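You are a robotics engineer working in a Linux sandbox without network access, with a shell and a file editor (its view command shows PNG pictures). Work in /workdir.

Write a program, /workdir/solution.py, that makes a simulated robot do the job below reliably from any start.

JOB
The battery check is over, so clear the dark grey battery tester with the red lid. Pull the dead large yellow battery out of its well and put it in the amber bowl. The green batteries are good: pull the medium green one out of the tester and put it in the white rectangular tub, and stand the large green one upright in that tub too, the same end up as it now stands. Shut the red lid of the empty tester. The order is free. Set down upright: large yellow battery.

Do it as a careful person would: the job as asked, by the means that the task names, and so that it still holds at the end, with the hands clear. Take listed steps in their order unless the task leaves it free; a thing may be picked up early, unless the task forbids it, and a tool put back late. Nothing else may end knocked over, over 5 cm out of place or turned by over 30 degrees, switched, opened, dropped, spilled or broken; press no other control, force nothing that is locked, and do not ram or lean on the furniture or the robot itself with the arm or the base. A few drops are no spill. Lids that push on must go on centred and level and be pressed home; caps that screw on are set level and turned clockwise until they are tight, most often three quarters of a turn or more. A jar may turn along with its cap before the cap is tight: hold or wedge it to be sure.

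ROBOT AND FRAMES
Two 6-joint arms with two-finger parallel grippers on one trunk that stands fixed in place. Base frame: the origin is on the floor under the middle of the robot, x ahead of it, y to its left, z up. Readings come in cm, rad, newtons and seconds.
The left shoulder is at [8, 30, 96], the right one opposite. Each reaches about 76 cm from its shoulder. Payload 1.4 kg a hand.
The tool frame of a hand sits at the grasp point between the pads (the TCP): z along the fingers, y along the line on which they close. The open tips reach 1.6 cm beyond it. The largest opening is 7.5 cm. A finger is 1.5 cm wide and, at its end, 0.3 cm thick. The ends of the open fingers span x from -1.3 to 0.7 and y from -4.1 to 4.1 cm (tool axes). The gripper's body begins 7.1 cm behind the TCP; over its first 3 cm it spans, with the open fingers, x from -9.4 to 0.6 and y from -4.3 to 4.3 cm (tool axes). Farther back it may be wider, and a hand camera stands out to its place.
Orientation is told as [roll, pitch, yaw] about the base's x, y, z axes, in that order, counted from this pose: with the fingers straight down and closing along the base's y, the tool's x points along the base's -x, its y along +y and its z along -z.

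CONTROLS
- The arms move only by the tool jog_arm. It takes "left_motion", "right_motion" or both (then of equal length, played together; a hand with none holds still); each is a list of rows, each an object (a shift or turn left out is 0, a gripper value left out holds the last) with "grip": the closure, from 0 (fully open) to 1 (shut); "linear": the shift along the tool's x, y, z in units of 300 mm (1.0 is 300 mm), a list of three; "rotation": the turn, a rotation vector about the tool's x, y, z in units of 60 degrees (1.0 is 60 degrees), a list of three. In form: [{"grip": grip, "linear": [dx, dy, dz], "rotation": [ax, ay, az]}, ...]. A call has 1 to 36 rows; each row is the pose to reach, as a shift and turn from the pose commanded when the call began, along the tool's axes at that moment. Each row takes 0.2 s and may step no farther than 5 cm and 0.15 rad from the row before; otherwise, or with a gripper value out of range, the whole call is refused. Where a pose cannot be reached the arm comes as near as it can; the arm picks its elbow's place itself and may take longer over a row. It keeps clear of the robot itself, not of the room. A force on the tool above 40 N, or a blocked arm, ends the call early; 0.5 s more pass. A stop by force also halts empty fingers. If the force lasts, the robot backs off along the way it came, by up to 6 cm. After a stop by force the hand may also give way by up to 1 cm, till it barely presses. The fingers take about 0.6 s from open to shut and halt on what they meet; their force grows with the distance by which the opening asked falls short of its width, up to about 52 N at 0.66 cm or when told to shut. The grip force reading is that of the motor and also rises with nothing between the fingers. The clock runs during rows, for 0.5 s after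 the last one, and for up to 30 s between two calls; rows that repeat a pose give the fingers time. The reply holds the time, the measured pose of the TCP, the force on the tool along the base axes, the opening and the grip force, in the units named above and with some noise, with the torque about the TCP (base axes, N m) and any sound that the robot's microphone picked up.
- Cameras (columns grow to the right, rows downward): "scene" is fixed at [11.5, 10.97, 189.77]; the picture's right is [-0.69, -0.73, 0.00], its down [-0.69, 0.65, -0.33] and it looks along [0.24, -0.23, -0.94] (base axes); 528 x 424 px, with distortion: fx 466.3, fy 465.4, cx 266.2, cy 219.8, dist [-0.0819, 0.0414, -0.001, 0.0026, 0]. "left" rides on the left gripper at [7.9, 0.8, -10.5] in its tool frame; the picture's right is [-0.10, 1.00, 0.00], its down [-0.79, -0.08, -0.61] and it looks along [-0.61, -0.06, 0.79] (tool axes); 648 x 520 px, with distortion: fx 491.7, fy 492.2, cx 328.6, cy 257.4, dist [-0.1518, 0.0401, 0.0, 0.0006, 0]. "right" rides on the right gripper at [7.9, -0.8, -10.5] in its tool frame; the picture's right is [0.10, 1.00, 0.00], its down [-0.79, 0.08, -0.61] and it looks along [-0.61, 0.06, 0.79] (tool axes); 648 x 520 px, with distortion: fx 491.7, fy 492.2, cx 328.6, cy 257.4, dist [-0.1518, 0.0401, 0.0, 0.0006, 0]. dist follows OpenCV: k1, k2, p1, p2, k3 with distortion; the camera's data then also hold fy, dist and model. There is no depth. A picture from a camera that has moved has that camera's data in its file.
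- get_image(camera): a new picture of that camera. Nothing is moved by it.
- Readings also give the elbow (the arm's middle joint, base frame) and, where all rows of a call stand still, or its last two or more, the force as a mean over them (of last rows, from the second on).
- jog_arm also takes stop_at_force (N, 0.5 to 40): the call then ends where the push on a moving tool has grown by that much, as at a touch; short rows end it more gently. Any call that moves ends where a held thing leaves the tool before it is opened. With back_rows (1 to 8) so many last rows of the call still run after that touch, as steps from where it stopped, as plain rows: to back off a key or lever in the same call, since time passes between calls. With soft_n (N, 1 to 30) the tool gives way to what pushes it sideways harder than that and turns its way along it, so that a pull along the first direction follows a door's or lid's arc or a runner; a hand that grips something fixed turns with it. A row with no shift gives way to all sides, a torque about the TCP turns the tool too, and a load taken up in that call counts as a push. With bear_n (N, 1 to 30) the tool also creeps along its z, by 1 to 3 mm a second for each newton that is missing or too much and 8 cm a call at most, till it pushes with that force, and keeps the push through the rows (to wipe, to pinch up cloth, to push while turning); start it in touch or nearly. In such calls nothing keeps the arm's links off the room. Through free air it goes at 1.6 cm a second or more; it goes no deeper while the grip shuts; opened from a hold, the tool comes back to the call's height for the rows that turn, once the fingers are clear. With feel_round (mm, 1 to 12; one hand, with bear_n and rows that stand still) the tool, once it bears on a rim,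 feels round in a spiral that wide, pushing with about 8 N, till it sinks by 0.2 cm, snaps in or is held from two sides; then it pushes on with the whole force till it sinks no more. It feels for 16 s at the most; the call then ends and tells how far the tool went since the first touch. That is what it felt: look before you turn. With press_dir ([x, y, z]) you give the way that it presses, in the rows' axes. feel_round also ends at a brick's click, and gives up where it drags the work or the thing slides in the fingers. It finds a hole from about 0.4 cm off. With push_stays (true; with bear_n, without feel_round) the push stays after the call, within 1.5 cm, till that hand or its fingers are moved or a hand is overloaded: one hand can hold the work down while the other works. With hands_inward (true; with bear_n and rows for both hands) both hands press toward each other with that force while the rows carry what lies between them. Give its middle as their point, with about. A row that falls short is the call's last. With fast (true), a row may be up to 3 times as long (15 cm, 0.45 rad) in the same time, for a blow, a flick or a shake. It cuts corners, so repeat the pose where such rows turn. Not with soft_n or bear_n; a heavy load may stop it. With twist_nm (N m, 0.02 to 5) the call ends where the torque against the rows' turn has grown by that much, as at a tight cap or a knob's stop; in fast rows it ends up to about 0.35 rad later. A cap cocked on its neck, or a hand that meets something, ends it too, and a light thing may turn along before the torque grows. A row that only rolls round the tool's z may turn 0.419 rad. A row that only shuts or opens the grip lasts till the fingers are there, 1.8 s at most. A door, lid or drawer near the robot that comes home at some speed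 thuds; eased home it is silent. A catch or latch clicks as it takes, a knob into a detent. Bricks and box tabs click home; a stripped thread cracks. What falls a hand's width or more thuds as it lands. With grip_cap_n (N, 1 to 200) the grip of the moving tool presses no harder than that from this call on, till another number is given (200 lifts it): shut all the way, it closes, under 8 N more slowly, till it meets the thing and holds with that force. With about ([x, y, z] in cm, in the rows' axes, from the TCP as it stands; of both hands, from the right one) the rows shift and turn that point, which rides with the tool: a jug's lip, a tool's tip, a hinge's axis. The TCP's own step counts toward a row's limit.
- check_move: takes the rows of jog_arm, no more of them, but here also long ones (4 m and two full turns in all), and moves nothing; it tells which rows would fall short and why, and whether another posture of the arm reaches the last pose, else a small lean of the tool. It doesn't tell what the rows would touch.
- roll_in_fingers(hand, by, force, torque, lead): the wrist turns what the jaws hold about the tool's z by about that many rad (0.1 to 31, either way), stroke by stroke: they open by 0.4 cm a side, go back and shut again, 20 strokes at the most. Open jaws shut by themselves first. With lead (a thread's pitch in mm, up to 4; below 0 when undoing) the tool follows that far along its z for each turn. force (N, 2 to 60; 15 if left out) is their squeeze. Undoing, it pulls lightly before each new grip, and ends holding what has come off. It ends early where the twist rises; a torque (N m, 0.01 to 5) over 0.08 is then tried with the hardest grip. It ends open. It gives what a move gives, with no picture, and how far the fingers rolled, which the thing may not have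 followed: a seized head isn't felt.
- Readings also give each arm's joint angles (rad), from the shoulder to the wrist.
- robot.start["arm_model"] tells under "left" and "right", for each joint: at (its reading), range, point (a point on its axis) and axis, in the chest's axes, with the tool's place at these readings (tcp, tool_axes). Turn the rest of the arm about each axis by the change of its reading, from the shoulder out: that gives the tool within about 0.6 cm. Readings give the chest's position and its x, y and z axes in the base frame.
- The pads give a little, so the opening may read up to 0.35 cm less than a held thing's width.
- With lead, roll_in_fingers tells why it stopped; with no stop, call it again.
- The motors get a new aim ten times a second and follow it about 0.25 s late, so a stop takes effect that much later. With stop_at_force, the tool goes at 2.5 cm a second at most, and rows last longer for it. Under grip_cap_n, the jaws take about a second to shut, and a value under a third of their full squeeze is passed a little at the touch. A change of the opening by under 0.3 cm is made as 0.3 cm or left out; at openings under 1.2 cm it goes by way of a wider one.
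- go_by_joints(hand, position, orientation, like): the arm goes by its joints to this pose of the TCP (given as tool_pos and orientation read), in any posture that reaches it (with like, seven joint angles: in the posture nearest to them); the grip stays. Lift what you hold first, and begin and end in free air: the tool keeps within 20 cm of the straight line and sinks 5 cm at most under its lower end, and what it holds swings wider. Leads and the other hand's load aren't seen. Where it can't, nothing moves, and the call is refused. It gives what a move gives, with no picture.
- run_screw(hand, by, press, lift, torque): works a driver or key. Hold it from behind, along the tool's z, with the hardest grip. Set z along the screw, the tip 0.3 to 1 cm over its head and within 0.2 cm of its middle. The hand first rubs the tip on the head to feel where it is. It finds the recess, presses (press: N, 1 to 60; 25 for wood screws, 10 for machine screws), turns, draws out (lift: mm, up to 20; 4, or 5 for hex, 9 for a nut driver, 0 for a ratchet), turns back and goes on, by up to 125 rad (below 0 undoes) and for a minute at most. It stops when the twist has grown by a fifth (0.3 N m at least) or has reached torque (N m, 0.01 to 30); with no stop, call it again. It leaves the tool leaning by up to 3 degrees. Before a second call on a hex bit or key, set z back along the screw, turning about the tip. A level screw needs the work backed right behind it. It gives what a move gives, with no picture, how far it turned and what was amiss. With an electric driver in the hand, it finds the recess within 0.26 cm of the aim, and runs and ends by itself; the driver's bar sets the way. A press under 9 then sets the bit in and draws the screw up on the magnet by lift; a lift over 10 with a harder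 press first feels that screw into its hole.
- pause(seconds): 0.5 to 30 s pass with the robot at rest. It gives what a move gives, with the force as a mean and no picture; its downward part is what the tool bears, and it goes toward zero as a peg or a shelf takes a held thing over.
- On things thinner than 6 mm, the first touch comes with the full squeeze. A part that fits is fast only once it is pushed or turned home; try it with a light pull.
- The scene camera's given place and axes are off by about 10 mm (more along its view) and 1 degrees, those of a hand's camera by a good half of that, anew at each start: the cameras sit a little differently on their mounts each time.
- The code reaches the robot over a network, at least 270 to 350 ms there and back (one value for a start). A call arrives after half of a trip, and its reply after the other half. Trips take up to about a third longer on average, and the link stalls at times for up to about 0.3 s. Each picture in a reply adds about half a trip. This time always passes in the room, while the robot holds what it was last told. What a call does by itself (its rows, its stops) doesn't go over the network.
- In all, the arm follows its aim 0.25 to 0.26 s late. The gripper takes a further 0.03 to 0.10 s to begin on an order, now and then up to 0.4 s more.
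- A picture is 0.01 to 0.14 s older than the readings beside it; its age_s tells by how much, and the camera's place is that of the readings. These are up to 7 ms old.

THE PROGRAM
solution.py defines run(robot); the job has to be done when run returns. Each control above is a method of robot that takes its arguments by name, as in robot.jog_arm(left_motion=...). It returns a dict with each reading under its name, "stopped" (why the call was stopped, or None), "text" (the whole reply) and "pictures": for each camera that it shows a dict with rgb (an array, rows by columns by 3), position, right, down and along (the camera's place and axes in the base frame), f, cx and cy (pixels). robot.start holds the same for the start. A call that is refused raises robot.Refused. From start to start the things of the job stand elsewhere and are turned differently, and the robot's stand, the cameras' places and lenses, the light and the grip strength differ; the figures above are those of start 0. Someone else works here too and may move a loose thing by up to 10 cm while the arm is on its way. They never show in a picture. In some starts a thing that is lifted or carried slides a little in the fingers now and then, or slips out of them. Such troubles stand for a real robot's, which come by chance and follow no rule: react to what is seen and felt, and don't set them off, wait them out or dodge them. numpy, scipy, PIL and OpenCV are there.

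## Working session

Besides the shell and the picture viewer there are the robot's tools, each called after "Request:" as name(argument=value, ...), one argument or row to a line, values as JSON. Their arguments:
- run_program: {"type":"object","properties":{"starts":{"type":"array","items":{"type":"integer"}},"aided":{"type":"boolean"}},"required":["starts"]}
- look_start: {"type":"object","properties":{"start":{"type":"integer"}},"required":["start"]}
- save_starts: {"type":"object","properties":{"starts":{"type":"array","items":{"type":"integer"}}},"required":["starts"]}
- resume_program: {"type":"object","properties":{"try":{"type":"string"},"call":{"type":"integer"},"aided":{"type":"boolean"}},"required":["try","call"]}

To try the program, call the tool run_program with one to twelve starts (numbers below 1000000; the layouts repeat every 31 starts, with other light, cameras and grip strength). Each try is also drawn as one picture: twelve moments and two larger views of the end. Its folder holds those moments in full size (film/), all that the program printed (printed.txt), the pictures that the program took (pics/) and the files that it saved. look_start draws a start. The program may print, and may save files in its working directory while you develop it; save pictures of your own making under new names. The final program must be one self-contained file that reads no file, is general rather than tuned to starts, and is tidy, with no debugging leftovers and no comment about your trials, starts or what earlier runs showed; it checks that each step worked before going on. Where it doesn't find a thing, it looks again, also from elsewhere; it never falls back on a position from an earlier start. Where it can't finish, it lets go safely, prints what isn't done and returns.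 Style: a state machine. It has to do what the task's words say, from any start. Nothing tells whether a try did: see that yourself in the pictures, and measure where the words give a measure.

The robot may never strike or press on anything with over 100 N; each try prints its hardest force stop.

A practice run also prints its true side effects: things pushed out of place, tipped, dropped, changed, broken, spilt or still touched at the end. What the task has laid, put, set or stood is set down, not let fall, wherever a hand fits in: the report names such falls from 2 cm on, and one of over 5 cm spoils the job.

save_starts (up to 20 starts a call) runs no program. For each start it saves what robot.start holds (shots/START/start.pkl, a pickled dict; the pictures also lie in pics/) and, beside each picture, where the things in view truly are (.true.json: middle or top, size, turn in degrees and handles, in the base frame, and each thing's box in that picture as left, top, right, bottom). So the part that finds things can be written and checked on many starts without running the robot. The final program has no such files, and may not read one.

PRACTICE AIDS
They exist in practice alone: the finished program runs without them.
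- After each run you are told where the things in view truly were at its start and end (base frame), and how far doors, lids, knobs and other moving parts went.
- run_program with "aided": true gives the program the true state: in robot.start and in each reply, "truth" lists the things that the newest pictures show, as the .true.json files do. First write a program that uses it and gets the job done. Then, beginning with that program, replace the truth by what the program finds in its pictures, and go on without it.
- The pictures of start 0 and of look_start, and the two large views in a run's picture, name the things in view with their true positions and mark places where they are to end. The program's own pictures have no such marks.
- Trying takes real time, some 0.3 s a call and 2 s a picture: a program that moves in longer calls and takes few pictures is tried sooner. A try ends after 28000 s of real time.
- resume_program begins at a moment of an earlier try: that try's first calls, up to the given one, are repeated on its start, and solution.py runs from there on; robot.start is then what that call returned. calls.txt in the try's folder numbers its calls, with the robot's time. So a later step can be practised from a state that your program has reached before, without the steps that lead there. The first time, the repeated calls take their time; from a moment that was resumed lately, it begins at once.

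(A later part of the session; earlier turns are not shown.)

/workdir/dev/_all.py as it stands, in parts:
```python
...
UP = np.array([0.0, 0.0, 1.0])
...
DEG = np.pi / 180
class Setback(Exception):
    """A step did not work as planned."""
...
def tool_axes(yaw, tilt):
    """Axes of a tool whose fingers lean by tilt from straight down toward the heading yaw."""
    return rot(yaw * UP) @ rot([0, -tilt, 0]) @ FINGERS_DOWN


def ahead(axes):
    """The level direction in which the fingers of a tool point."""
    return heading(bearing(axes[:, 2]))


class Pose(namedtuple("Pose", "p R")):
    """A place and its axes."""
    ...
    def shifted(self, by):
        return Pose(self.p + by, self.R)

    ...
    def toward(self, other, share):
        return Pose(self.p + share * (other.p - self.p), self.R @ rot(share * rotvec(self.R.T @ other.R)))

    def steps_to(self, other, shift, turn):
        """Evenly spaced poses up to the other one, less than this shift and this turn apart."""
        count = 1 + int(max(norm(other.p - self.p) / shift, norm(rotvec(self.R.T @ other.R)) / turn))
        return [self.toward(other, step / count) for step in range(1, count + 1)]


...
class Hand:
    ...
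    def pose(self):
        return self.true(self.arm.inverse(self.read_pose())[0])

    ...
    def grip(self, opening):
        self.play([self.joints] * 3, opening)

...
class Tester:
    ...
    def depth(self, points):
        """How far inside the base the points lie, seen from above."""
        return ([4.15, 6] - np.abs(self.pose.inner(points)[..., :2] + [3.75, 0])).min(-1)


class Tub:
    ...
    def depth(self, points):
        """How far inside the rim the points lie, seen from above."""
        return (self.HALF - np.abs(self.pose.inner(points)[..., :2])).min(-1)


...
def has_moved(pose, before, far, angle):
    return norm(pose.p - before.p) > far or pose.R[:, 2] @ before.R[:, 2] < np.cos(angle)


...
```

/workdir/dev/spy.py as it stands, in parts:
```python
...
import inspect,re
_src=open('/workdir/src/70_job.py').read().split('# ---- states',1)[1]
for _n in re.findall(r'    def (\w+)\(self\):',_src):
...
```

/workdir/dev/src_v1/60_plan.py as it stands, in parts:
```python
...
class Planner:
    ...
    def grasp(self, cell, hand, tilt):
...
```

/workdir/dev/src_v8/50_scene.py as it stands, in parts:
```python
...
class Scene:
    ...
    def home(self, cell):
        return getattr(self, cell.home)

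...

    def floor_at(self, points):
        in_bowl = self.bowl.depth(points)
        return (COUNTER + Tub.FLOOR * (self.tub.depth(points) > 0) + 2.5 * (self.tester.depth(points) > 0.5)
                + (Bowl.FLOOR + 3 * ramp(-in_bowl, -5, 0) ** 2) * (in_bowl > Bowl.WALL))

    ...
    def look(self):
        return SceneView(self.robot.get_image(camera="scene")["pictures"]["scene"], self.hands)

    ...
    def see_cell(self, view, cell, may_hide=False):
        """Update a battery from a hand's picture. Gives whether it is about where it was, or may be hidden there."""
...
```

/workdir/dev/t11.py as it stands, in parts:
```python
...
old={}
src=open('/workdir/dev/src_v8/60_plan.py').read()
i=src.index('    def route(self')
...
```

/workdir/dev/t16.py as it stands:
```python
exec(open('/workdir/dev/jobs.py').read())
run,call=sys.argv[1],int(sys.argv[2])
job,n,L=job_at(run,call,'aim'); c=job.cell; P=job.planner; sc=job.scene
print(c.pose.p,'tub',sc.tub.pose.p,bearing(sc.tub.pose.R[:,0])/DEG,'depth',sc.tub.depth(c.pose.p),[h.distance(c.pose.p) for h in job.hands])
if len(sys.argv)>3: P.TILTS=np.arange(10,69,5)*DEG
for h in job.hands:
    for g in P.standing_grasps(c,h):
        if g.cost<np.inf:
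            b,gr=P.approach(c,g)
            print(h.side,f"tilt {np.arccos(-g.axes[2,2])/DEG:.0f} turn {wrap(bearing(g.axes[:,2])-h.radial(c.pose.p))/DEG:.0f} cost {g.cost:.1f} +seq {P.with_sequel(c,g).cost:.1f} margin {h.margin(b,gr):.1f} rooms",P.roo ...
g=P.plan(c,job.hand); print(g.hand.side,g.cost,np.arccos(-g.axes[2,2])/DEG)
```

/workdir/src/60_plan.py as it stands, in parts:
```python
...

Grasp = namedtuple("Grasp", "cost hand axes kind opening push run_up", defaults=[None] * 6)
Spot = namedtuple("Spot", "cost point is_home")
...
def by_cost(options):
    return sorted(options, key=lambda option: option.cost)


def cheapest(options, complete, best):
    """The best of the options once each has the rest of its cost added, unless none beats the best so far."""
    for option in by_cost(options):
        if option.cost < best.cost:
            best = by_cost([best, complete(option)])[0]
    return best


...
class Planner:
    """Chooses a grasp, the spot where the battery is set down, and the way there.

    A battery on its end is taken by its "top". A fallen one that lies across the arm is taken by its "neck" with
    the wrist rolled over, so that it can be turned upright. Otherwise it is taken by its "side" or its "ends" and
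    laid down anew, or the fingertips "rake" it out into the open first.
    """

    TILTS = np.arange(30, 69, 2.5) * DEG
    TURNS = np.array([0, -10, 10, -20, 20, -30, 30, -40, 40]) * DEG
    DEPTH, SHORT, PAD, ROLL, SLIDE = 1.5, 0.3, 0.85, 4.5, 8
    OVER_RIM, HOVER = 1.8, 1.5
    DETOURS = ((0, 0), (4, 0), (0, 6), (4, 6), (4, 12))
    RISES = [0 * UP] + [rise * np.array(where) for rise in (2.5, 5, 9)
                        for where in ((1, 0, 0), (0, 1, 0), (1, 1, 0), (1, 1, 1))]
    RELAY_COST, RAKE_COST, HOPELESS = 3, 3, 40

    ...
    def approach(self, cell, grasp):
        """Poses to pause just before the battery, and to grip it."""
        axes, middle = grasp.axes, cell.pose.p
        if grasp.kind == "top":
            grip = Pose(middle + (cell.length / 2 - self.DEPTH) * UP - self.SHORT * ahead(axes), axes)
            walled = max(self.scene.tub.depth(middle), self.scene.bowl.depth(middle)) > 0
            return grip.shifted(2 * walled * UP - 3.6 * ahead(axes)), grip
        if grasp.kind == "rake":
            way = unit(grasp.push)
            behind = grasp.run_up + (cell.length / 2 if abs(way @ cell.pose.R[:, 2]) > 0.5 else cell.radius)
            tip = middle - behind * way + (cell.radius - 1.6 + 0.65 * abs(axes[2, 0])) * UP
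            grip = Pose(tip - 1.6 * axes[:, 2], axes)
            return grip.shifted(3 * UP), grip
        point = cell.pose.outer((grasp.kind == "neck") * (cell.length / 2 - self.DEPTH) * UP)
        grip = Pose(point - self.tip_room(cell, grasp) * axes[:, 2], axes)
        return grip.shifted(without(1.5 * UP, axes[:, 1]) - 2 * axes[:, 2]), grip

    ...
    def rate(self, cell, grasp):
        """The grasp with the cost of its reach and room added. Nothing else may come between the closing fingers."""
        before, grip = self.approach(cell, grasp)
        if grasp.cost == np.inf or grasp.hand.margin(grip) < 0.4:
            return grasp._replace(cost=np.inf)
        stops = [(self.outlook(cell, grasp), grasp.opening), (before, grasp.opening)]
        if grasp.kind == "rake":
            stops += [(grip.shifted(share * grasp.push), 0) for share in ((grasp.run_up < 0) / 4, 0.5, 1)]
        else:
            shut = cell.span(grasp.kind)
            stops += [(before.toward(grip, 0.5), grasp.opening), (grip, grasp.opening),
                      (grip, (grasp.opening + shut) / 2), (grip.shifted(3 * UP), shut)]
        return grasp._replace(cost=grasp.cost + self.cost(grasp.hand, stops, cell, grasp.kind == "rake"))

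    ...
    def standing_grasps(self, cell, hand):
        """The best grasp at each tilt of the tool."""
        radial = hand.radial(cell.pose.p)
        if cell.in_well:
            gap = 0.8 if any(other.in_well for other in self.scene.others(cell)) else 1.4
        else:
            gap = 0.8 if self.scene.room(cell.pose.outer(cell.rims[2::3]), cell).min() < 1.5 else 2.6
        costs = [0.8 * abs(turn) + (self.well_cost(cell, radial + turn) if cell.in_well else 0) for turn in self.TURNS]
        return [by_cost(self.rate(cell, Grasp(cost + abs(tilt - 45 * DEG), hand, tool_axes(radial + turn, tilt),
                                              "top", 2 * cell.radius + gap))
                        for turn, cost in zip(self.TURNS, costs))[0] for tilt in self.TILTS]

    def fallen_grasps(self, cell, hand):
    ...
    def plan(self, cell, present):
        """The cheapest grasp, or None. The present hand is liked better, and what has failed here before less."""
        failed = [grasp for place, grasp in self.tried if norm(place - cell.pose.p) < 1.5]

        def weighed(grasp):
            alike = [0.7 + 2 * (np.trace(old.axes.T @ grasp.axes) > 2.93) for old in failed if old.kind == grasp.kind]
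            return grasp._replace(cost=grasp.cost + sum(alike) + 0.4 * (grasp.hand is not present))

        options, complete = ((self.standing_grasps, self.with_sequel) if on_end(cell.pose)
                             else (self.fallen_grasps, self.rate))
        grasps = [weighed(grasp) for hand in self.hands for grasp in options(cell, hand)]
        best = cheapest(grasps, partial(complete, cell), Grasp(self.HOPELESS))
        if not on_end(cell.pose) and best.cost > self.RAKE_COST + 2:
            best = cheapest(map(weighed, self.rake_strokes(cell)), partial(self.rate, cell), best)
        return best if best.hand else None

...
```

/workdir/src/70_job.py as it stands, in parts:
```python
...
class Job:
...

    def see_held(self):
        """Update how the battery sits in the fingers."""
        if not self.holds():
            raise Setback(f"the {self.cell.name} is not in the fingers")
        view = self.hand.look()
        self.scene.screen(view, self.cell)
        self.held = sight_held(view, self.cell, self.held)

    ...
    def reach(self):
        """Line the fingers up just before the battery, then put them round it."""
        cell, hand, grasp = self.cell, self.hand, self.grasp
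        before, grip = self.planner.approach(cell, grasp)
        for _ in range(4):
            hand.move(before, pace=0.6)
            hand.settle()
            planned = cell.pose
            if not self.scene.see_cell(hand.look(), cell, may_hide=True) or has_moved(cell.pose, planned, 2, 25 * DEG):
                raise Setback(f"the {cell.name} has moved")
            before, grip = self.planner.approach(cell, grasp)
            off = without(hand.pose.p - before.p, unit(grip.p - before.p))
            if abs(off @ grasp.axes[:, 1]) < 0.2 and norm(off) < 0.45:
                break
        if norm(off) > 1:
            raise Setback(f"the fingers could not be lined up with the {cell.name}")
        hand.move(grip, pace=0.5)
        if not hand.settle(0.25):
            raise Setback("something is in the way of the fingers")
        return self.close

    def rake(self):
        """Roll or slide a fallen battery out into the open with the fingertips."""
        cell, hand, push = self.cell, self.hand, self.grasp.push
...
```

View /workdir/v/a.png

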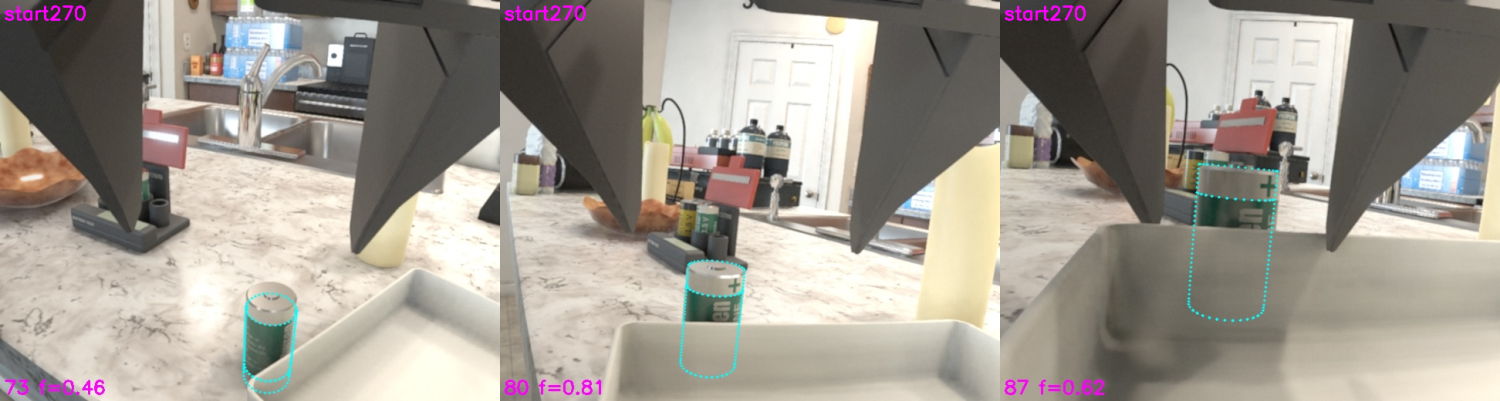

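```bash
cd /workdir && python3 - <<'EOF'
import sys; sys.path.insert(0,'/workdir/dev'); from ed import sub
sub('60_plan.py','''Grasp = namedtuple("Grasp", "cost hand axes kind opening push run_up", defaults=[None] * 6)''',
'''Grasp = namedtuple("Grasp", "cost hand axes kind opening push run_up higher", defaults=[None] * 6 + [0])''')
sub('60_plan.py','''            grip = Pose(middle + (cell.length / 2 - self.DEPTH) * UP - self.SHORT * ahead(axes), axes)
            walled = max(self.scene.tub.depth(middle), self.scene.bowl.depth(middle)) > 0
            return grip.shifted(2 * walled * UP - 3.6 * ahead(axes)), grip
''','''            grip = Pose(middle + (cell.length / 2 - self.DEPTH + grasp.higher) * UP - self.SHORT * ahead(axes), axes)
            return grip.shifted(2 * self.scene.is_by_wall(cell) * UP - 3.6 * ahead(axes)), grip
''')
sub('60_plan.py','''            stops += [(before.toward(grip, 0.5), grasp.opening), (grip, grasp.opening),
                      (grip, (grasp.opening + shut) / 2), (grip.shifted(3 * UP), shut)]
''','''            stops += [(pose, grasp.opening) for pose in before.steps_to(grip, 1.1, 1)]
            stops += [(grip, (grasp.opening + shut) / 2), (grip.shifted(3 * UP), shut)]
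''')
sub('60_plan.py','''        """The best grasp at each tilt of the tool."""
        radial = hand.radial(cell.pose.p)
''','''        """The best grasp at each tilt of the tool. By a wall, the fingers may take hold higher up to clear it."""
        radial, heights = hand.radial(cell.pose.p), (0, 0.9) if self.scene.is_by_wall(cell) else (0,)
''')
sub('60_plan.py','''        return [by_cost(self.rate(cell, Grasp(cost + abs(tilt - 45 * DEG), hand, tool_axes(radial + turn, tilt),
                                              "top", 2 * cell.radius + gap))
                        for turn, cost in zip(self.TURNS, costs))[0] for tilt in self.TILTS]
''','''        return [cheapest([Grasp(cost + abs(tilt - 45 * DEG) + 2 * higher, hand, tool_axes(radial + turn, tilt),
                                "top", 2 * cell.radius + gap, higher=higher)
                          for (turn, cost), higher in product(zip(self.TURNS, costs), heights)],
                         partial(self.rate, cell), Grasp(np.inf)) for tilt in self.TILTS]
''')
sub('60_plan.py','''    TILTS = np.arange(30, 69, 2.5) * DEG''','''    TILTS = np.r_[15, 20, 25, np.arange(30, 69, 2.5)] * DEG''')
sub('60_plan.py','''        grasps = [weighed(grasp) for hand in self.hands for grasp in options(cell, hand)]''',
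'''        grasps = [weighed(grasp) for hand in self.hands for grasp in options(cell, hand) if grasp.hand]''')
sub('50_scene.py','''    def floor_at(self, points):''','''    def is_by_wall(self, cell):
        """Whether a loose battery is in the tub or the bowl, or close beside one of them."""
        return not cell.in_well and max(home.depth(cell.pose.p) for home in (self.tub, self.bowl)) > -7

    def floor_at(self, points):''')
sub('70_job.py','''            planned = cell.pose
            if not self.scene.see_cell(hand.look(), cell, may_hide=True) or has_moved(cell.pose, planned, 2, 25 * DEG):
                raise Setback(f"the {cell.name} has moved")
            before''','''            self.see_unmoved(may_hide=True)
            before''')
sub('70_job.py','''            raise Setback("something is in the way of the fingers")
        return self.close
''','''            raise Setback("something is in the way of the fingers")
        if grasp.kind == "top" and not cell.in_well:
            self.see_unmoved(may_hide=False)
        return self.close
''')
sub('70_job.py','''    def see_held(self):''','''    def see_unmoved(self, may_hide):
        """Update the place of the battery that is about to be taken."""
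        cell, planned = self.cell, self.cell.pose
        if not self.scene.see_cell(self.hand.look(), cell, may_hide) or has_moved(cell.pose, planned, 2, 25 * DEG):
            raise Setback(f"the {cell.name} has moved")

    def see_held(self):''')
EOF
./mk.sh final; awk 'length>120' src/*; sed -i 's/cost {g.cost:.1f} +seq/higher {g.higher} cost {g.cost:.1f} +seq/' dev/t16.py; python3 dev/t16.py 077_start270 77 | awk 'NR%2==1'; awk '/^\[/{n=$1} /^!!/{print n, substr($0,1,130)} /^== aim/{print n,substr($0,1,170)}' runs/077_start251/log.txt | head -24
```

```text
2100 solution.py
[54.85 -8.05 94.61] tub [ 54.75 -18.25  91.4 ] 160.0 depth -2.6219646803831758 [np.float64(65.28914234522125), np.float64(56.713575262844714)]
left tilt 58 turn 0 higher 0.9 cost 8.0 +seq 10.6 margin 3.2 rooms [ 1.75 -0.31]
left tilt 63 turn 0 higher 0.9 cost 6.7 +seq 8.3 margin 5.0 rooms [ 1.84 -0.22]
left tilt 68 turn 0 higher 0.9 cost 5.7 +seq 8.6 margin 6.8 rooms [ 1.88 -0.12]
right tilt 38 turn 20 higher 0.9 cost 4.9 +seq 5.9 margin 2.0 rooms [1.56 0.49]
right tilt 43 turn 20 higher 0.9 cost 3.7 +seq 4.4 margin 4.0 rooms [1.59 0.59]
right tilt 48 turn 30 higher 0.9 cost 3.4 +seq 4.1 margin 4.8 rooms [1.57 0.41]
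right tilt 52 turn 10 higher 0.9 cost 4.0 +seq 4.7 margin 8.7 rooms [1.72 0.04]
right tilt 58 turn 0 higher 0.9 cost 3.9 +seq 4.6 margin 11.0 rooms [1.8  0.06]
right tilt 63 turn 0 higher 0.9 cost 3.8 +seq 4.5 margin 13.0 rooms [1.87 0.15]
right tilt 68 turn 0 higher 0.9 cost 5.7 +seq 8.1 margin 14.8 rooms [ 1.88 -0.12]
[18] == aim large green battery top o5.8 ruNone push None right t 58 tilt 58 yaw 41 slope 0 skew 0 at [51.82 12.14 94.33] up [0. 0. 1.]
[42] !! staged drop large green battery [53.03  9.45 99.51]
[44] !! SETBACK carry staged drop
[56] == aim large green battery top o5.8 ruNone push None left t 58 tilt 58 yaw -20 slope 0 skew 0 at [55.01 11.88 94.33] up [0. 0. 1.]
[88] == aim large yellow battery top o4.0 ruNone push None left t 58 tilt 58 yaw -11 slope 0 skew 0 at [64.98 19.36 95.65] up [0. 0. 1.]
[114] !! staged drop large yellow battery [ 61.69  27.6  100.91]
[115] !! SETBACK carry the left arm stopped: out of reach
[131] == aim large yellow battery side o4.9 ruNone push None left t -53 tilt 40 yaw 25 slope 9 skew 1 at [56.4  24.29 93.04] up [-0.96 -0.27 -0.03]
[159] !! SETBACK reach the fingers could not be lined up with the large yellow battery
[165] !! SETBACK search the left arm stopped: out of reach
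[170] == aim large yellow battery side o5.3 ruNone push None left t -43 tilt 48 yaw 20 slope -4 skew 11 at [56.99 24.53 93.05] up [-0.97 -0.23 -0.03]
[198] == aim large yellow battery neck o5.1 ruNone push None left t 55 tilt 38 yaw 36 slope 15 skew 6 at [49.78 16.15 93.07] up [-0.63 -0.78 -0.04]
[234] == aim medium green battery top o3.9 ruNone push None left t 55 tilt 55 yaw -14 slope 0 skew 0 at [64.73 15.35 96.2 ] up [0. 0. 1.]
[252] !! SETBACK carry the left arm stopped: stopped in row 5 (left hand): the held thing left the tool; the commanded pose is now the m
[253] !! SETBACK recover the left arm stopped: stopped in row 1 (left hand): the held thing left the tool; the commanded pose is now the
[261] == aim medium green battery top o5.1 ruNone push None left t 50 tilt 50 yaw -17 slope 0 skew 0 at [59.75 13.14 96.49] up [0. 0. 1.]
[299] == aim medium green battery top o5.1 ruNone push None right t 50 tilt 50 yaw -5 slope 0 skew 0 at [50.48  3.17 93.04] up [0. 0. 1.]
```

```bash
cd /workdir && ls && cat mk.sh && wc -l src/* && cat dev/res.py && cat dev/resume.txt && ls runs 2>/dev/null | tail -20
```

```text
__pycache__
dev
hm.py
mk.sh
mont.py
ov.py
pics
runs
shots
solution.py
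src
start0
summ.py
v
zoom.py
#!/bin/sh
# usage: mk.sh [final | extra files...]
cd /workdir
if [ "$1" = final ]; then cat src/[0-9]*.py > solution.py
else cat src/[0-9]*.py "$@" dev/spy.py > solution.py; fi
python3 -m py_compile solution.py && wc -l solution.py
   116 src/10_geometry.py
   240 src/20_arm.py
   306 src/30_vision.py
   309 src/40_things.py
   323 src/50_scene.py
   339 src/60_plan.py
   467 src/70_job.py
  2100 total


def run(robot):
    best=None
    for line in open('/workdir/dev/resume.txt'):
        d,call,*state=line.split(); call=int(call)
        t=[float(l.split()[1]) for l in open(f'/workdir/runs/{d}/calls.txt') if l.split()[0]==str(call)][0]
        gap=abs(t-robot.start['clock'])
        if best is None or gap<best[0]: best=(gap,state[2] if len(state)>2 else d,int(state[1]) if len(state)>1 else call,state[0] if state else None,state[3] if len(state)>3 else None)
    assert best[0]<1.5,best
    job,name=restore(best[1],best[2],robot,best[3])
    note('resumed',best,name)
    if best[4]:
        name=best[4]
        for h in job.hands: h.resync()
    if name=='pull_lid' and best[1]<'020': name='check_lid'
    def first():
        del job.survey; return getattr(job,name)
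    job.survey=first; job.run()
075_start235 65 lift
075_start217
075_start219
075_start221
075_start223
075_start225
075_start227
075_start229
075_start231
075_start233
075_start235
075_start237
075_start238
076_start235
077_start248
077_start251
077_start254
077_start257
077_start260
077_start263
077_start270
```

```bash
cd /workdir && cat src/70_job.py
```

```text
# ---------------------------------------------------------------- the state machine

class Job:
    """Each state is a method that does its step, checks it and returns the next state."""

    CELL_TRIES, LID_TRIES, ROOM_TRIES, SETBACKS, SURE = 45, 6, 5, 50, 0.7
    LID_FORCES = (14, 21, 27, 33, 38)

    def __init__(self, robot):
        self.hands = [Hand(robot, side) for side in ("left", "right")]
        self.scene = Scene(robot, self.hands)
        self.cells, self.tester = self.scene.cells, self.scene.tester
        self.planner = Planner(self.hands, self.scene)
        self.hand = self.hands[0]
        self.cell = self.grasp = self.opening = self.place = self.held = None
        self.lid_shut, self.missing, self.inspected, self.tries = False, [], [], Counter()

    def run(self):
        """Go from state to state. Whatever goes wrong in one is told and leads to recovery, or at last to the end."""
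        state, setbacks = self.survey, 0
        while state and setbacks < self.SETBACKS + 3:
            try:
                state = state()
            except Exception as setback:
                print(f"{state.__name__}: {setback}")
                setbacks += 1
                state = self.recover if setbacks < self.SETBACKS else self.give_up
        left = [f"the {cell.name} is not set down {'upright ' * cell.upright}in the {cell.home}"
                for cell in self.cells if not self.scene.is_done(cell)]
        left += [] if self.lid_shut else ["the lid is not shut"]
        print("Not done: " + "; ".join(left) if left else "The job is done.")

    # ---- moves that the states share

    def clear_of(self, hand, pose):
        """A pose drawn back from this one and high enough to travel at."""
        return hand.within_reach(pose.shifted(max(0, COUNTER + 15 - pose.p[2]) * UP - 3 * heading(hand.radial(pose.p))))

    def withdraw(self, hand):
        """Lift the hand from among the things."""
        if hand.goal.p[2] < COUNTER + 9:
            hand.swing(hand.within_reach(hand.goal.shifted(5 * UP - 1.5 * ahead(hand.goal.R))), pace=1.0)
        if hand.goal.p[2] < COUNTER + 14:
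            hand.swing(self.clear_of(hand, hand.goal), FULL_OPENING)

    def park(self, *hands):
        """Move hands out of the scene camera's view of the counter."""
        for hand in hands:
            yaw = np.sign(hand.arm.base[1]) * 35 * DEG
            rest = Pose(hand.arm.base * [1, 1, 0] + 24 * heading(yaw) + (COUNTER + 17) * UP, tool_axes(yaw, 30 * DEG))
            if norm(hand.goal.p - rest.p) > 2:
                self.withdraw(hand)
                hand.swing(rest)

    def take(self, hand):
        """Make this the working hand, with the other one out of its way."""
        self.park(*[other for other in self.hands if other is not hand])
        self.hand = hand

    def nearest_hand(self, place):
        return min(self.hands, key=lambda hand: hand.distance(place))

    def first_of(self, loose):
        """The loose battery that is nearest to its home, unless it has fallen and another stands in its way."""
        cell = max(loose, key=lambda cell: self.scene.home(cell).depth(cell.pose.p))
        for other in self.scene.others(cell):
            in_the_way = on_end(other.pose) and not other.in_well and norm(other.pose.p - cell.pose.p) < 7
            if in_the_way and not on_end(cell.pose) and self.tries["room"] < self.ROOM_TRIES:
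                self.tries["room"] += 1
                return other
        return cell

    def travel(self, pose):
        self.withdraw(self.hand)
        self.hand.swing(self.clear_of(self.hand, pose), FULL_OPENING)
        self.hand.swing(pose, pace=2.0)

    def look_at(self, target, best_tilt, turn=0.0):
        """Bring the working hand to where its camera shows the target under the fingertips, tilted much as asked."""
        hand = self.hand
        self.withdraw(hand)
        tilts = np.r_[np.arange(best_tilt, 60 * DEG, 2 * DEG), np.arange(best_tilt, 0, -2 * DEG)]
        for share, tilt in product((1, 0.7, 0.4, 0), tilts):
            axes = tool_axes(hand.radial(target) + share * turn, tilt)
            eye = (COUNTER + 15.5) * UP + axes @ hand.told_mount.p
            far = (eye[2] - target[2]) * np.tan(tilt + 20 * DEG + 6 * DEG * ramp(tilt, 25 * DEG, 40 * DEG))
            pose = Pose((target - eye - far * ahead(axes)) * [1, 1, 0] + (COUNTER + 15.5) * UP, axes)
            if hand.margin(pose) > 1.6 and (self.tester.pose is None or self.tester.depth(pose.p) < -3):
                hand.swing(pose, FULL_OPENING)
                return hand.look()
        raise Setback("there is no pose to look from")

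    def next_turn(self, subject, angle):
        """Count a try. Each one is made from another side than the last."""
        self.tries[subject] += 1
        return (-angle, 0, angle)[self.tries[subject] % 3]

    def holds(self):
        return -0.55 < self.hand.width - self.cell.span(self.grasp.kind) < (0.4 if self.grasp.kind == "ends" else 0.13)

    def shut(self):
        """Close the fingers. They are opened a little and closed again while the battery sticks askew."""
        hand = self.hand
        hand.grip(0)
        for _ in range(3):
            if not self.holds() and self.cell.span(self.grasp.kind) < hand.width < FULL_OPENING - 0.5:
                hand.grip(hand.width + 0.4)
                hand.grip(0)
        if not self.holds():
            raise Setback(f"the fingers did not close on the {self.cell.name} alone")

    def see_unmoved(self, may_hide):
        """Update the place of the battery that is about to be taken."""
        cell, planned = self.cell, self.cell.pose
        if not self.scene.see_cell(self.hand.look(), cell, may_hide) or has_moved(cell.pose, planned, 2, 25 * DEG):
            raise Setback(f"the {cell.name} has moved")

    def see_held(self):
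        """Update how the battery sits in the fingers."""
        if not self.holds():
            raise Setback(f"the {self.cell.name} is not in the fingers")
        view = self.hand.look()
        self.scene.screen(view, self.cell)
        self.held = sight_held(view, self.cell, self.held)

    # ---- states: getting to know the place

    def survey(self):
        """Map the counter with the scene camera."""
        scene, self.cell = self.scene, None
        self.park(*self.hands)
        scene.counter = scene.look()
        self.missing = scene.survey(scene.counter, [scene.bowl, scene.tub, scene.tester])
        return self.look_round if scene.tester in self.missing else self.calibrate

    def look_round(self):
        """Look with the hands for what the scene camera does not show well: the tester first, as it calibrates them."""
        scene, turn = self.scene, self.next_turn("round", 15 * DEG)
        sought = [self.tester] if self.tester in self.missing else self.missing
        self.missing = [thing for thing in self.missing if thing not in sought]
        for side in (0, 15, 30, -15, -30):
            if sought:
                target = np.array([56, side, COUNTER])
                self.take(self.nearest_hand(target))
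                sought = scene.survey(self.look_at(target, 25 * DEG, turn), sought)
        for thing in scene.survey(scene.counter, sought, strictness=0.75):
            if thing.pose is None:
                raise Setback(f"the {thing.NAME} was not found")
        return self.calibrate

    def calibrate(self):
        """Measure the errors of each hand against the tester."""
        scene = self.scene
        for hand in self.hands:
            if not hand.calibrated:
                self.take(hand)
                view = self.look_at(self.tester.pose.outer(Tester.MIDDLE), 40 * DEG, self.next_turn(hand, 12 * DEG))
                hand.grip(4.2)
                hand.mount, found = fit_mount(hand, [view, hand.look()])
                if found < 0.45:
                    raise Setback("the fingers were not found in the picture")
                view.place()
                seen, found = sight_tester(view, self.tester.model(self.cells), self.tester.pose, 200)
                score, now = scene.find(scene.look(), self.tester)
                if found < 0.55 or (score > Tester.LEAST_SCORE and norm(now.p - self.tester.pose.p) > 1.5):
                    raise Setback("the tester is not where it was")
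                hand.calibrate(view, seen, self.tester.pose)
                view.place()
                for cell in self.cells:
                    if cell.pose is None and not self.missing:
                        scene.spot(view, cell)
        return self.look_round if self.missing else self.choose

    def choose(self):
        """Loose batteries come first, since they may stand in the way of those in the tester."""
        todo = [cell for cell in self.cells if not self.scene.is_done(cell) and self.tries[cell] < self.CELL_TRIES]
        self.cell = next((cell for cell in todo if cell.pose is None), None)
        if self.cell:
            return self.search
        if not todo:
            leave_lid = self.lid_shut or self.tries["lid"] >= self.LID_TRIES or any(cell.in_well for cell in self.cells)
            return self.inspect if leave_lid else self.check_lid
        loose = [cell for cell in todo if not cell.in_well]
        if loose:
            self.cell = self.first_of(loose)
            if self.cell.upright and self.cell.sure_of_ends < self.SURE and not self.scene.is_done(self.cell):
                return self.examine
        plans = [(cell, self.planner.plan(cell, self.hand)) for cell in ([self.cell] if loose else todo)]
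        self.cell, grasp = min(plans, key=lambda pair: pair[1].cost if pair[1] else np.inf)
        self.tries[self.cell] += 1 if grasp else 8
        if not grasp:
            raise Setback(f"no hand can take the {self.cell.name}")
        self.take(grasp.hand)
        self.grasp = grasp
        return self.aim

    def search(self):
        """Look where the scene camera shows the battery's colour, in its well, where it was last, and all round."""
        cell, scene = self.cell, self.scene
        turn = self.next_turn(cell, 25 * DEG)
        targets = scene.patches(cell)[:3] + [cell.last_place] * (cell.last_place is not None)
        targets += [self.tester.pose.p + [x, side * y, 0]
                    for x, y in ((-16, 8), (-10, 22), (3, 12)) for side in (-1, 1)]
        for target in targets:
            target = np.r_[target[:2], COUNTER + 2]
            hands = sorted(self.hands, key=lambda hand: hand.distance(target))
            for hand in [hand for hand, most in zip(hands, (76, 66)) if hand.distance(target) < most]:
                self.take(hand)
                view = self.look_at(target, 20 * DEG, turn)
                if cell.well is not None and self.tester.depth(target) > -2:
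                    scene.check_well(view, cell)
                scene.take_stock(view)
                if cell.pose is not None:
                    return self.choose
        self.tries[cell] += 8
        raise Setback(f"the {cell.name} was not found")

    def examine(self):
        """Look at a battery that was lost from the side, until it is clear which end is which."""
        cell = self.cell
        self.tries[cell] += 1
        axis, tilt = cell.pose.R[:, 2], (45 if on_end(cell.pose) else 10) * DEG
        views = [(hand, turn) for hand in self.hands for turn in np.array([-45, -20, 0, 20, 45]) * DEG
                 if hand is self.hand or hand.distance(cell.pose.p) < 66]
        views.sort(key=lambda view: abs(heading(view[0].radial(cell.pose.p) + view[1]) @ axis)
                   + 0.4 * (view[0] is not self.hand) + 0.1 * abs(view[1]))
        for hand, turn in views[:5]:
            if cell.sure_of_ends < self.SURE:
                self.take(hand)
                if not self.scene.see_cell(self.look_at(cell.pose.p, tilt, turn), cell, may_hide=True):
                    raise Setback(f"the {cell.name} is not where it was")
        cell.sure_of_ends = max(cell.sure_of_ends, self.SURE)
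        return self.choose

    # ---- states: moving a battery

    def aim(self):
        """Look at the battery from close by; plan anew if it is not where it was thought to be."""
        cell, planned = self.cell, self.cell.pose
        self.planner.tried.append((planned.p, self.grasp))
        self.travel(self.planner.outlook(cell, self.grasp))
        if not self.scene.see_cell(self.hand.look(), cell, may_hide=True):
            raise Setback(f"the {cell.name} is not where it was")
        if has_moved(cell.pose, planned, 2 if on_end(planned) else 1, 10 * DEG):
            self.planner.tried.pop()
            return self.choose
        self.opening = self.grasp.opening
        before = self.planner.approach(cell, self.grasp)[0]
        self.hand.move(self.hand.within_reach(before.shifted(UP - ahead(before.R))), opening=self.opening)
        return self.rake if self.grasp.kind == "rake" else self.reach

    def reach(self):
        """Line the fingers up just before the battery, then put them round it."""
        cell, hand, grasp = self.cell, self.hand, self.grasp
        before, grip = self.planner.approach(cell, grasp)
        for _ in range(4):
            hand.move(before, pace=0.6)
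            hand.settle()
            self.see_unmoved(may_hide=True)
            before, grip = self.planner.approach(cell, grasp)
            off = without(hand.pose.p - before.p, unit(grip.p - before.p))
            if abs(off @ grasp.axes[:, 1]) < 0.2 and norm(off) < 0.45:
                break
        if norm(off) > 1:
            raise Setback(f"the fingers could not be lined up with the {cell.name}")
        hand.move(grip, pace=0.5)
        if not hand.settle(0.25):
            raise Setback("something is in the way of the fingers")
        if grasp.kind == "top" and not cell.in_well:
            self.see_unmoved(may_hide=False)
        return self.close

    def rake(self):
        """Roll or slide a fallen battery out into the open with the fingertips."""
        cell, hand, push = self.cell, self.hand, self.grasp.push
        before, touch = self.planner.approach(cell, self.grasp)
        hand.move(before, pace=0.6)
        hand.settle()
        cell.lose(cell.pose.p + push / 2)
        hand.move(touch, pace=0.3)
        hand.move(touch.shifted(push), pace=0.3)
        return self.survey

    def close(self):
        """Grip the battery; the opening tells whether it is in the fingers."""
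        held = gripped(self.hand.pose.inverse() @ self.cell.pose, self.grasp.kind)
        self.cell.times_taken += 1
        self.shut()
        self.held, self.place, self.cell.set_down, self.inspected = held, None, False, []
        return self.lift

    def lift(self):
        """Draw the battery straight up, and look at how it sits in the fingers."""
        cell, hand = self.cell, self.hand
        hand.move(hand.within_reach(hand.goal.shifted(3 * UP)), pace=0.5)
        hand.settle(0.4)
        self.see_held()
        cell.in_well = False
        return self.carry if self.place or cell.is_secure(self.held) else self.put_back

    def put_back(self):
        """Set a battery that has slid to the fingertips down where it was taken, to take it anew."""
        print(f"lift: the {self.cell.name} has slid in the fingers")
        self.let_go()
        return self.survey

    def carry(self):
        """Take the battery over its home, or over a spot from which it can be taken on better.

        The spot is chosen anew if the home has been moved or the battery has shifted in the fingers meanwhile.
        """
        cell, hand, planner, home = self.cell, self.hand, self.planner, self.scene.home(self.cell)
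        self.scene.follow(home)
        cost, spot, way = self.place = planner.best_place(cell, hand, self.held, hand.goal.R)
        if spot is None:
            raise Setback(f"there is no spot for the {cell.name}")
        hand.move(*planner.route(cell, hand, self.held, planner.stance(cell, self.held, spot, way)))
        hand.settle(0.4)
        self.see_held()
        moved = spot.is_home and self.scene.follow(home)
        if not moved and planner.place_cost(cell, hand, self.held, spot, way) < cost + 3:
            return self.lower
        self.tries[cell] += 1
        if self.tries[cell] > self.CELL_TRIES:
            raise Setback(f"the {cell.name} could not be brought over a good spot")
        return self.carry

    def lower(self):
        """Lower the battery until it rests on the floor of its spot."""
        hand, down = self.hand, self.planner.stance(self.cell, self.held, self.place.spot, self.place.way)
        hand.move(down.shifted(Planner.HOVER * UP), pace=1.0)
        hand.settle(0.25)
        if not hand.touch_down(5.6):
            raise Setback(f"the {self.cell.name} met no floor")
        if hand.pose.p[2] > down.p[2] + 2:
            raise Setback(f"the {self.cell.name} met something above the floor")
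        return self.release

    def release(self):
        """Take the weight off the battery and open the fingers."""
        cell, hand = self.cell, self.hand
        pose = hand.pose @ self.held
        hand.move(hand.goal.shifted(0.5 * (hand.pose.p[2] - hand.goal.p[2]) * UP))
        self.opening = cell.release_opening(self.held)
        hand.grip(self.opening)
        cell.pose, cell.set_down, self.held = cell.released(pose), True, None
        return self.verify

    def verify(self):
        """Look whether the battery has stayed as it was set down."""
        cell = self.cell
        view = self.look_at(cell.pose.p, 32 * DEG)
        if not self.scene.see_cell(view, cell):
            raise Setback(f"the {cell.name} did not stay as it was set down")
        return self.choose

    # ---- states: the lid

    def on_tab(self, angle, tilt, hook, above, far=6.17):
        """The pose in which the shut fingers lie on the lid's tab, far from the hinge, and reach on by hook."""
        tester = self.tester
        square = bearing(tester.pose.R[:, 0])
        axes = tool_axes(square + 0.6 * wrap(self.hand.radial(tester.pose.p) - square), tilt)
        return Pose(tester.pose.outer(tester.on_lid(angle, far)) - axes @ [0.65, 0, 1.6 - hook] + above * UP, axes)

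    def steepest_tilt(self, least, angle, *place):
        """The least tilt of the tool, from this one on, at which the hand gets to a place on the tab."""
        for tilt in np.arange(least, 90 * DEG, 3 * DEG):
            if self.hand.margin(self.on_tab(angle, tilt, *place)) > 1.2:
                return tilt
        raise Setback("the lid is out of reach")

    def check_lid(self):
        """Measure the lid's angle. Until the catch has taken it, the lid rests a little ajar."""
        tester = self.tester
        self.tries["lid"] += 1
        self.take(self.nearest_hand(tester.pose.p))
        self.scene.see_lid(self.look_at(tester.pose.outer(Tester.MIDDLE), 37 * DEG))
        self.lid_shut = tester.lid < (8 if self.hand.heard_click else 1.5) * DEG
        self.hand.heard_click = False
        if self.lid_shut or self.tries["lid"] >= self.LID_TRIES:
            return self.choose
        return self.pull_lid if tester.lid > 12 * DEG else self.press_lid

    def pull_lid(self):
        """Hook the fingers over the tab and draw the lid down along its arc."""
        hand, tester = self.hand, self.tester
        tilt = self.steepest_tilt(45 * DEG, tester.lid, 2.2, 2.5)
        low_tilt, bear = self.steepest_tilt(min(tilt, 55 * DEG), 0, 1.8, 2), 1.5 + self.tries["lid"]
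        arc = [self.on_tab(share * Tester.LID_OPEN, low_tilt + share * (tilt - low_tilt), 1 + 1.2 * share,
                           -0.8 - (bear - 0.8) * share) for share in np.linspace(tester.lid / Tester.LID_OPEN, 0, 11)]
        over = self.on_tab(tester.lid, tilt, 2.2, 2.5)
        hand.swing(self.clear_of(hand, over.shifted(UP - 4 * ahead(over.R))), 0)
        hand.move(hand.within_reach(over.shifted(UP)), over, pace=1.0)
        hand.settle(0.3)
        tester.lid = Tester.LID_AJAR
        hand.move(*arc, pace=0.6)
        return self.check_lid if hand.heard_click else self.press_lid

    def press_lid(self):
        """Line the fingertips up over the tab, then press harder and harder until the catch clicks."""
        hand, far = self.hand, 4.5 + 0.08 * self.tries["lid"]
        tilt = self.steepest_tilt(35 * DEG, 0, 0, 3, far)
        over = self.on_tab(0, tilt, 0, 3, far)
        if norm(hand.goal.p - over.p) > 7:
            hand.swing(self.clear_of(hand, over), 0)
        hand.move(over, pace=1.0)
        hand.settle(0.25)
        with suppress(Setback):
            self.scene.see_tester(hand.look())
        for force in self.LID_FORCES:
            hand.move(self.on_tab(0, tilt, 0, 1.6, far), pace=0.6)
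            if hand.heard_click or not hand.settle(0.2) or not hand.press(force):
                break
        return self.check_lid

    # ---- states: ending

    def inspect(self):
        """Look once more at all that was set down."""
        scene = self.scene
        self.park(*self.hands)
        scene.survey(scene.look(), [scene.tub, scene.bowl])
        for cell in self.cells:
            if scene.is_done(cell) and cell not in self.inspected:
                self.inspected.append(cell)
                self.take(self.nearest_hand(cell.pose.p))
                if not scene.see_cell(self.look_at(cell.pose.p, 32 * DEG), cell) or not scene.is_done(cell):
                    raise Setback(f"the {cell.name} is no longer in its place")
        return self.finish

    def finish(self):
        self.park(*self.hands)

    def let_go(self):
        """Open the fingers. A battery that they still hold is first lowered onto what is under it."""
        cell, hand = self.cell, self.hand
        if self.held is not None:
            if self.holds():
                with suppress(Setback):
                    hand.touch_down(20)
                cell.set_down = True
            cell.lose((hand.pose @ self.held).p)
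            self.held = None
        elif cell and cell.pose is not None and not on_end(cell.pose) and not self.scene.is_done(cell):
            cell.lose(cell.pose.p)
        if cell and self.opening and hand.width < self.opening:
            hand.grip(self.opening)

    def recover(self):
        """Go on with a battery that is still held; otherwise get clear and take stock."""
        cell, hand = self.cell, self.hand
        if self.held is not None:
            hand.grip(0)
            self.tries[cell] += 2
            if self.holds() and self.tries[cell] < self.CELL_TRIES:
                return self.lift
        self.let_go()
        return self.survey

    def give_up(self):
        self.let_go()
        return self.finish


def run(robot):
    Job(robot).run()
```

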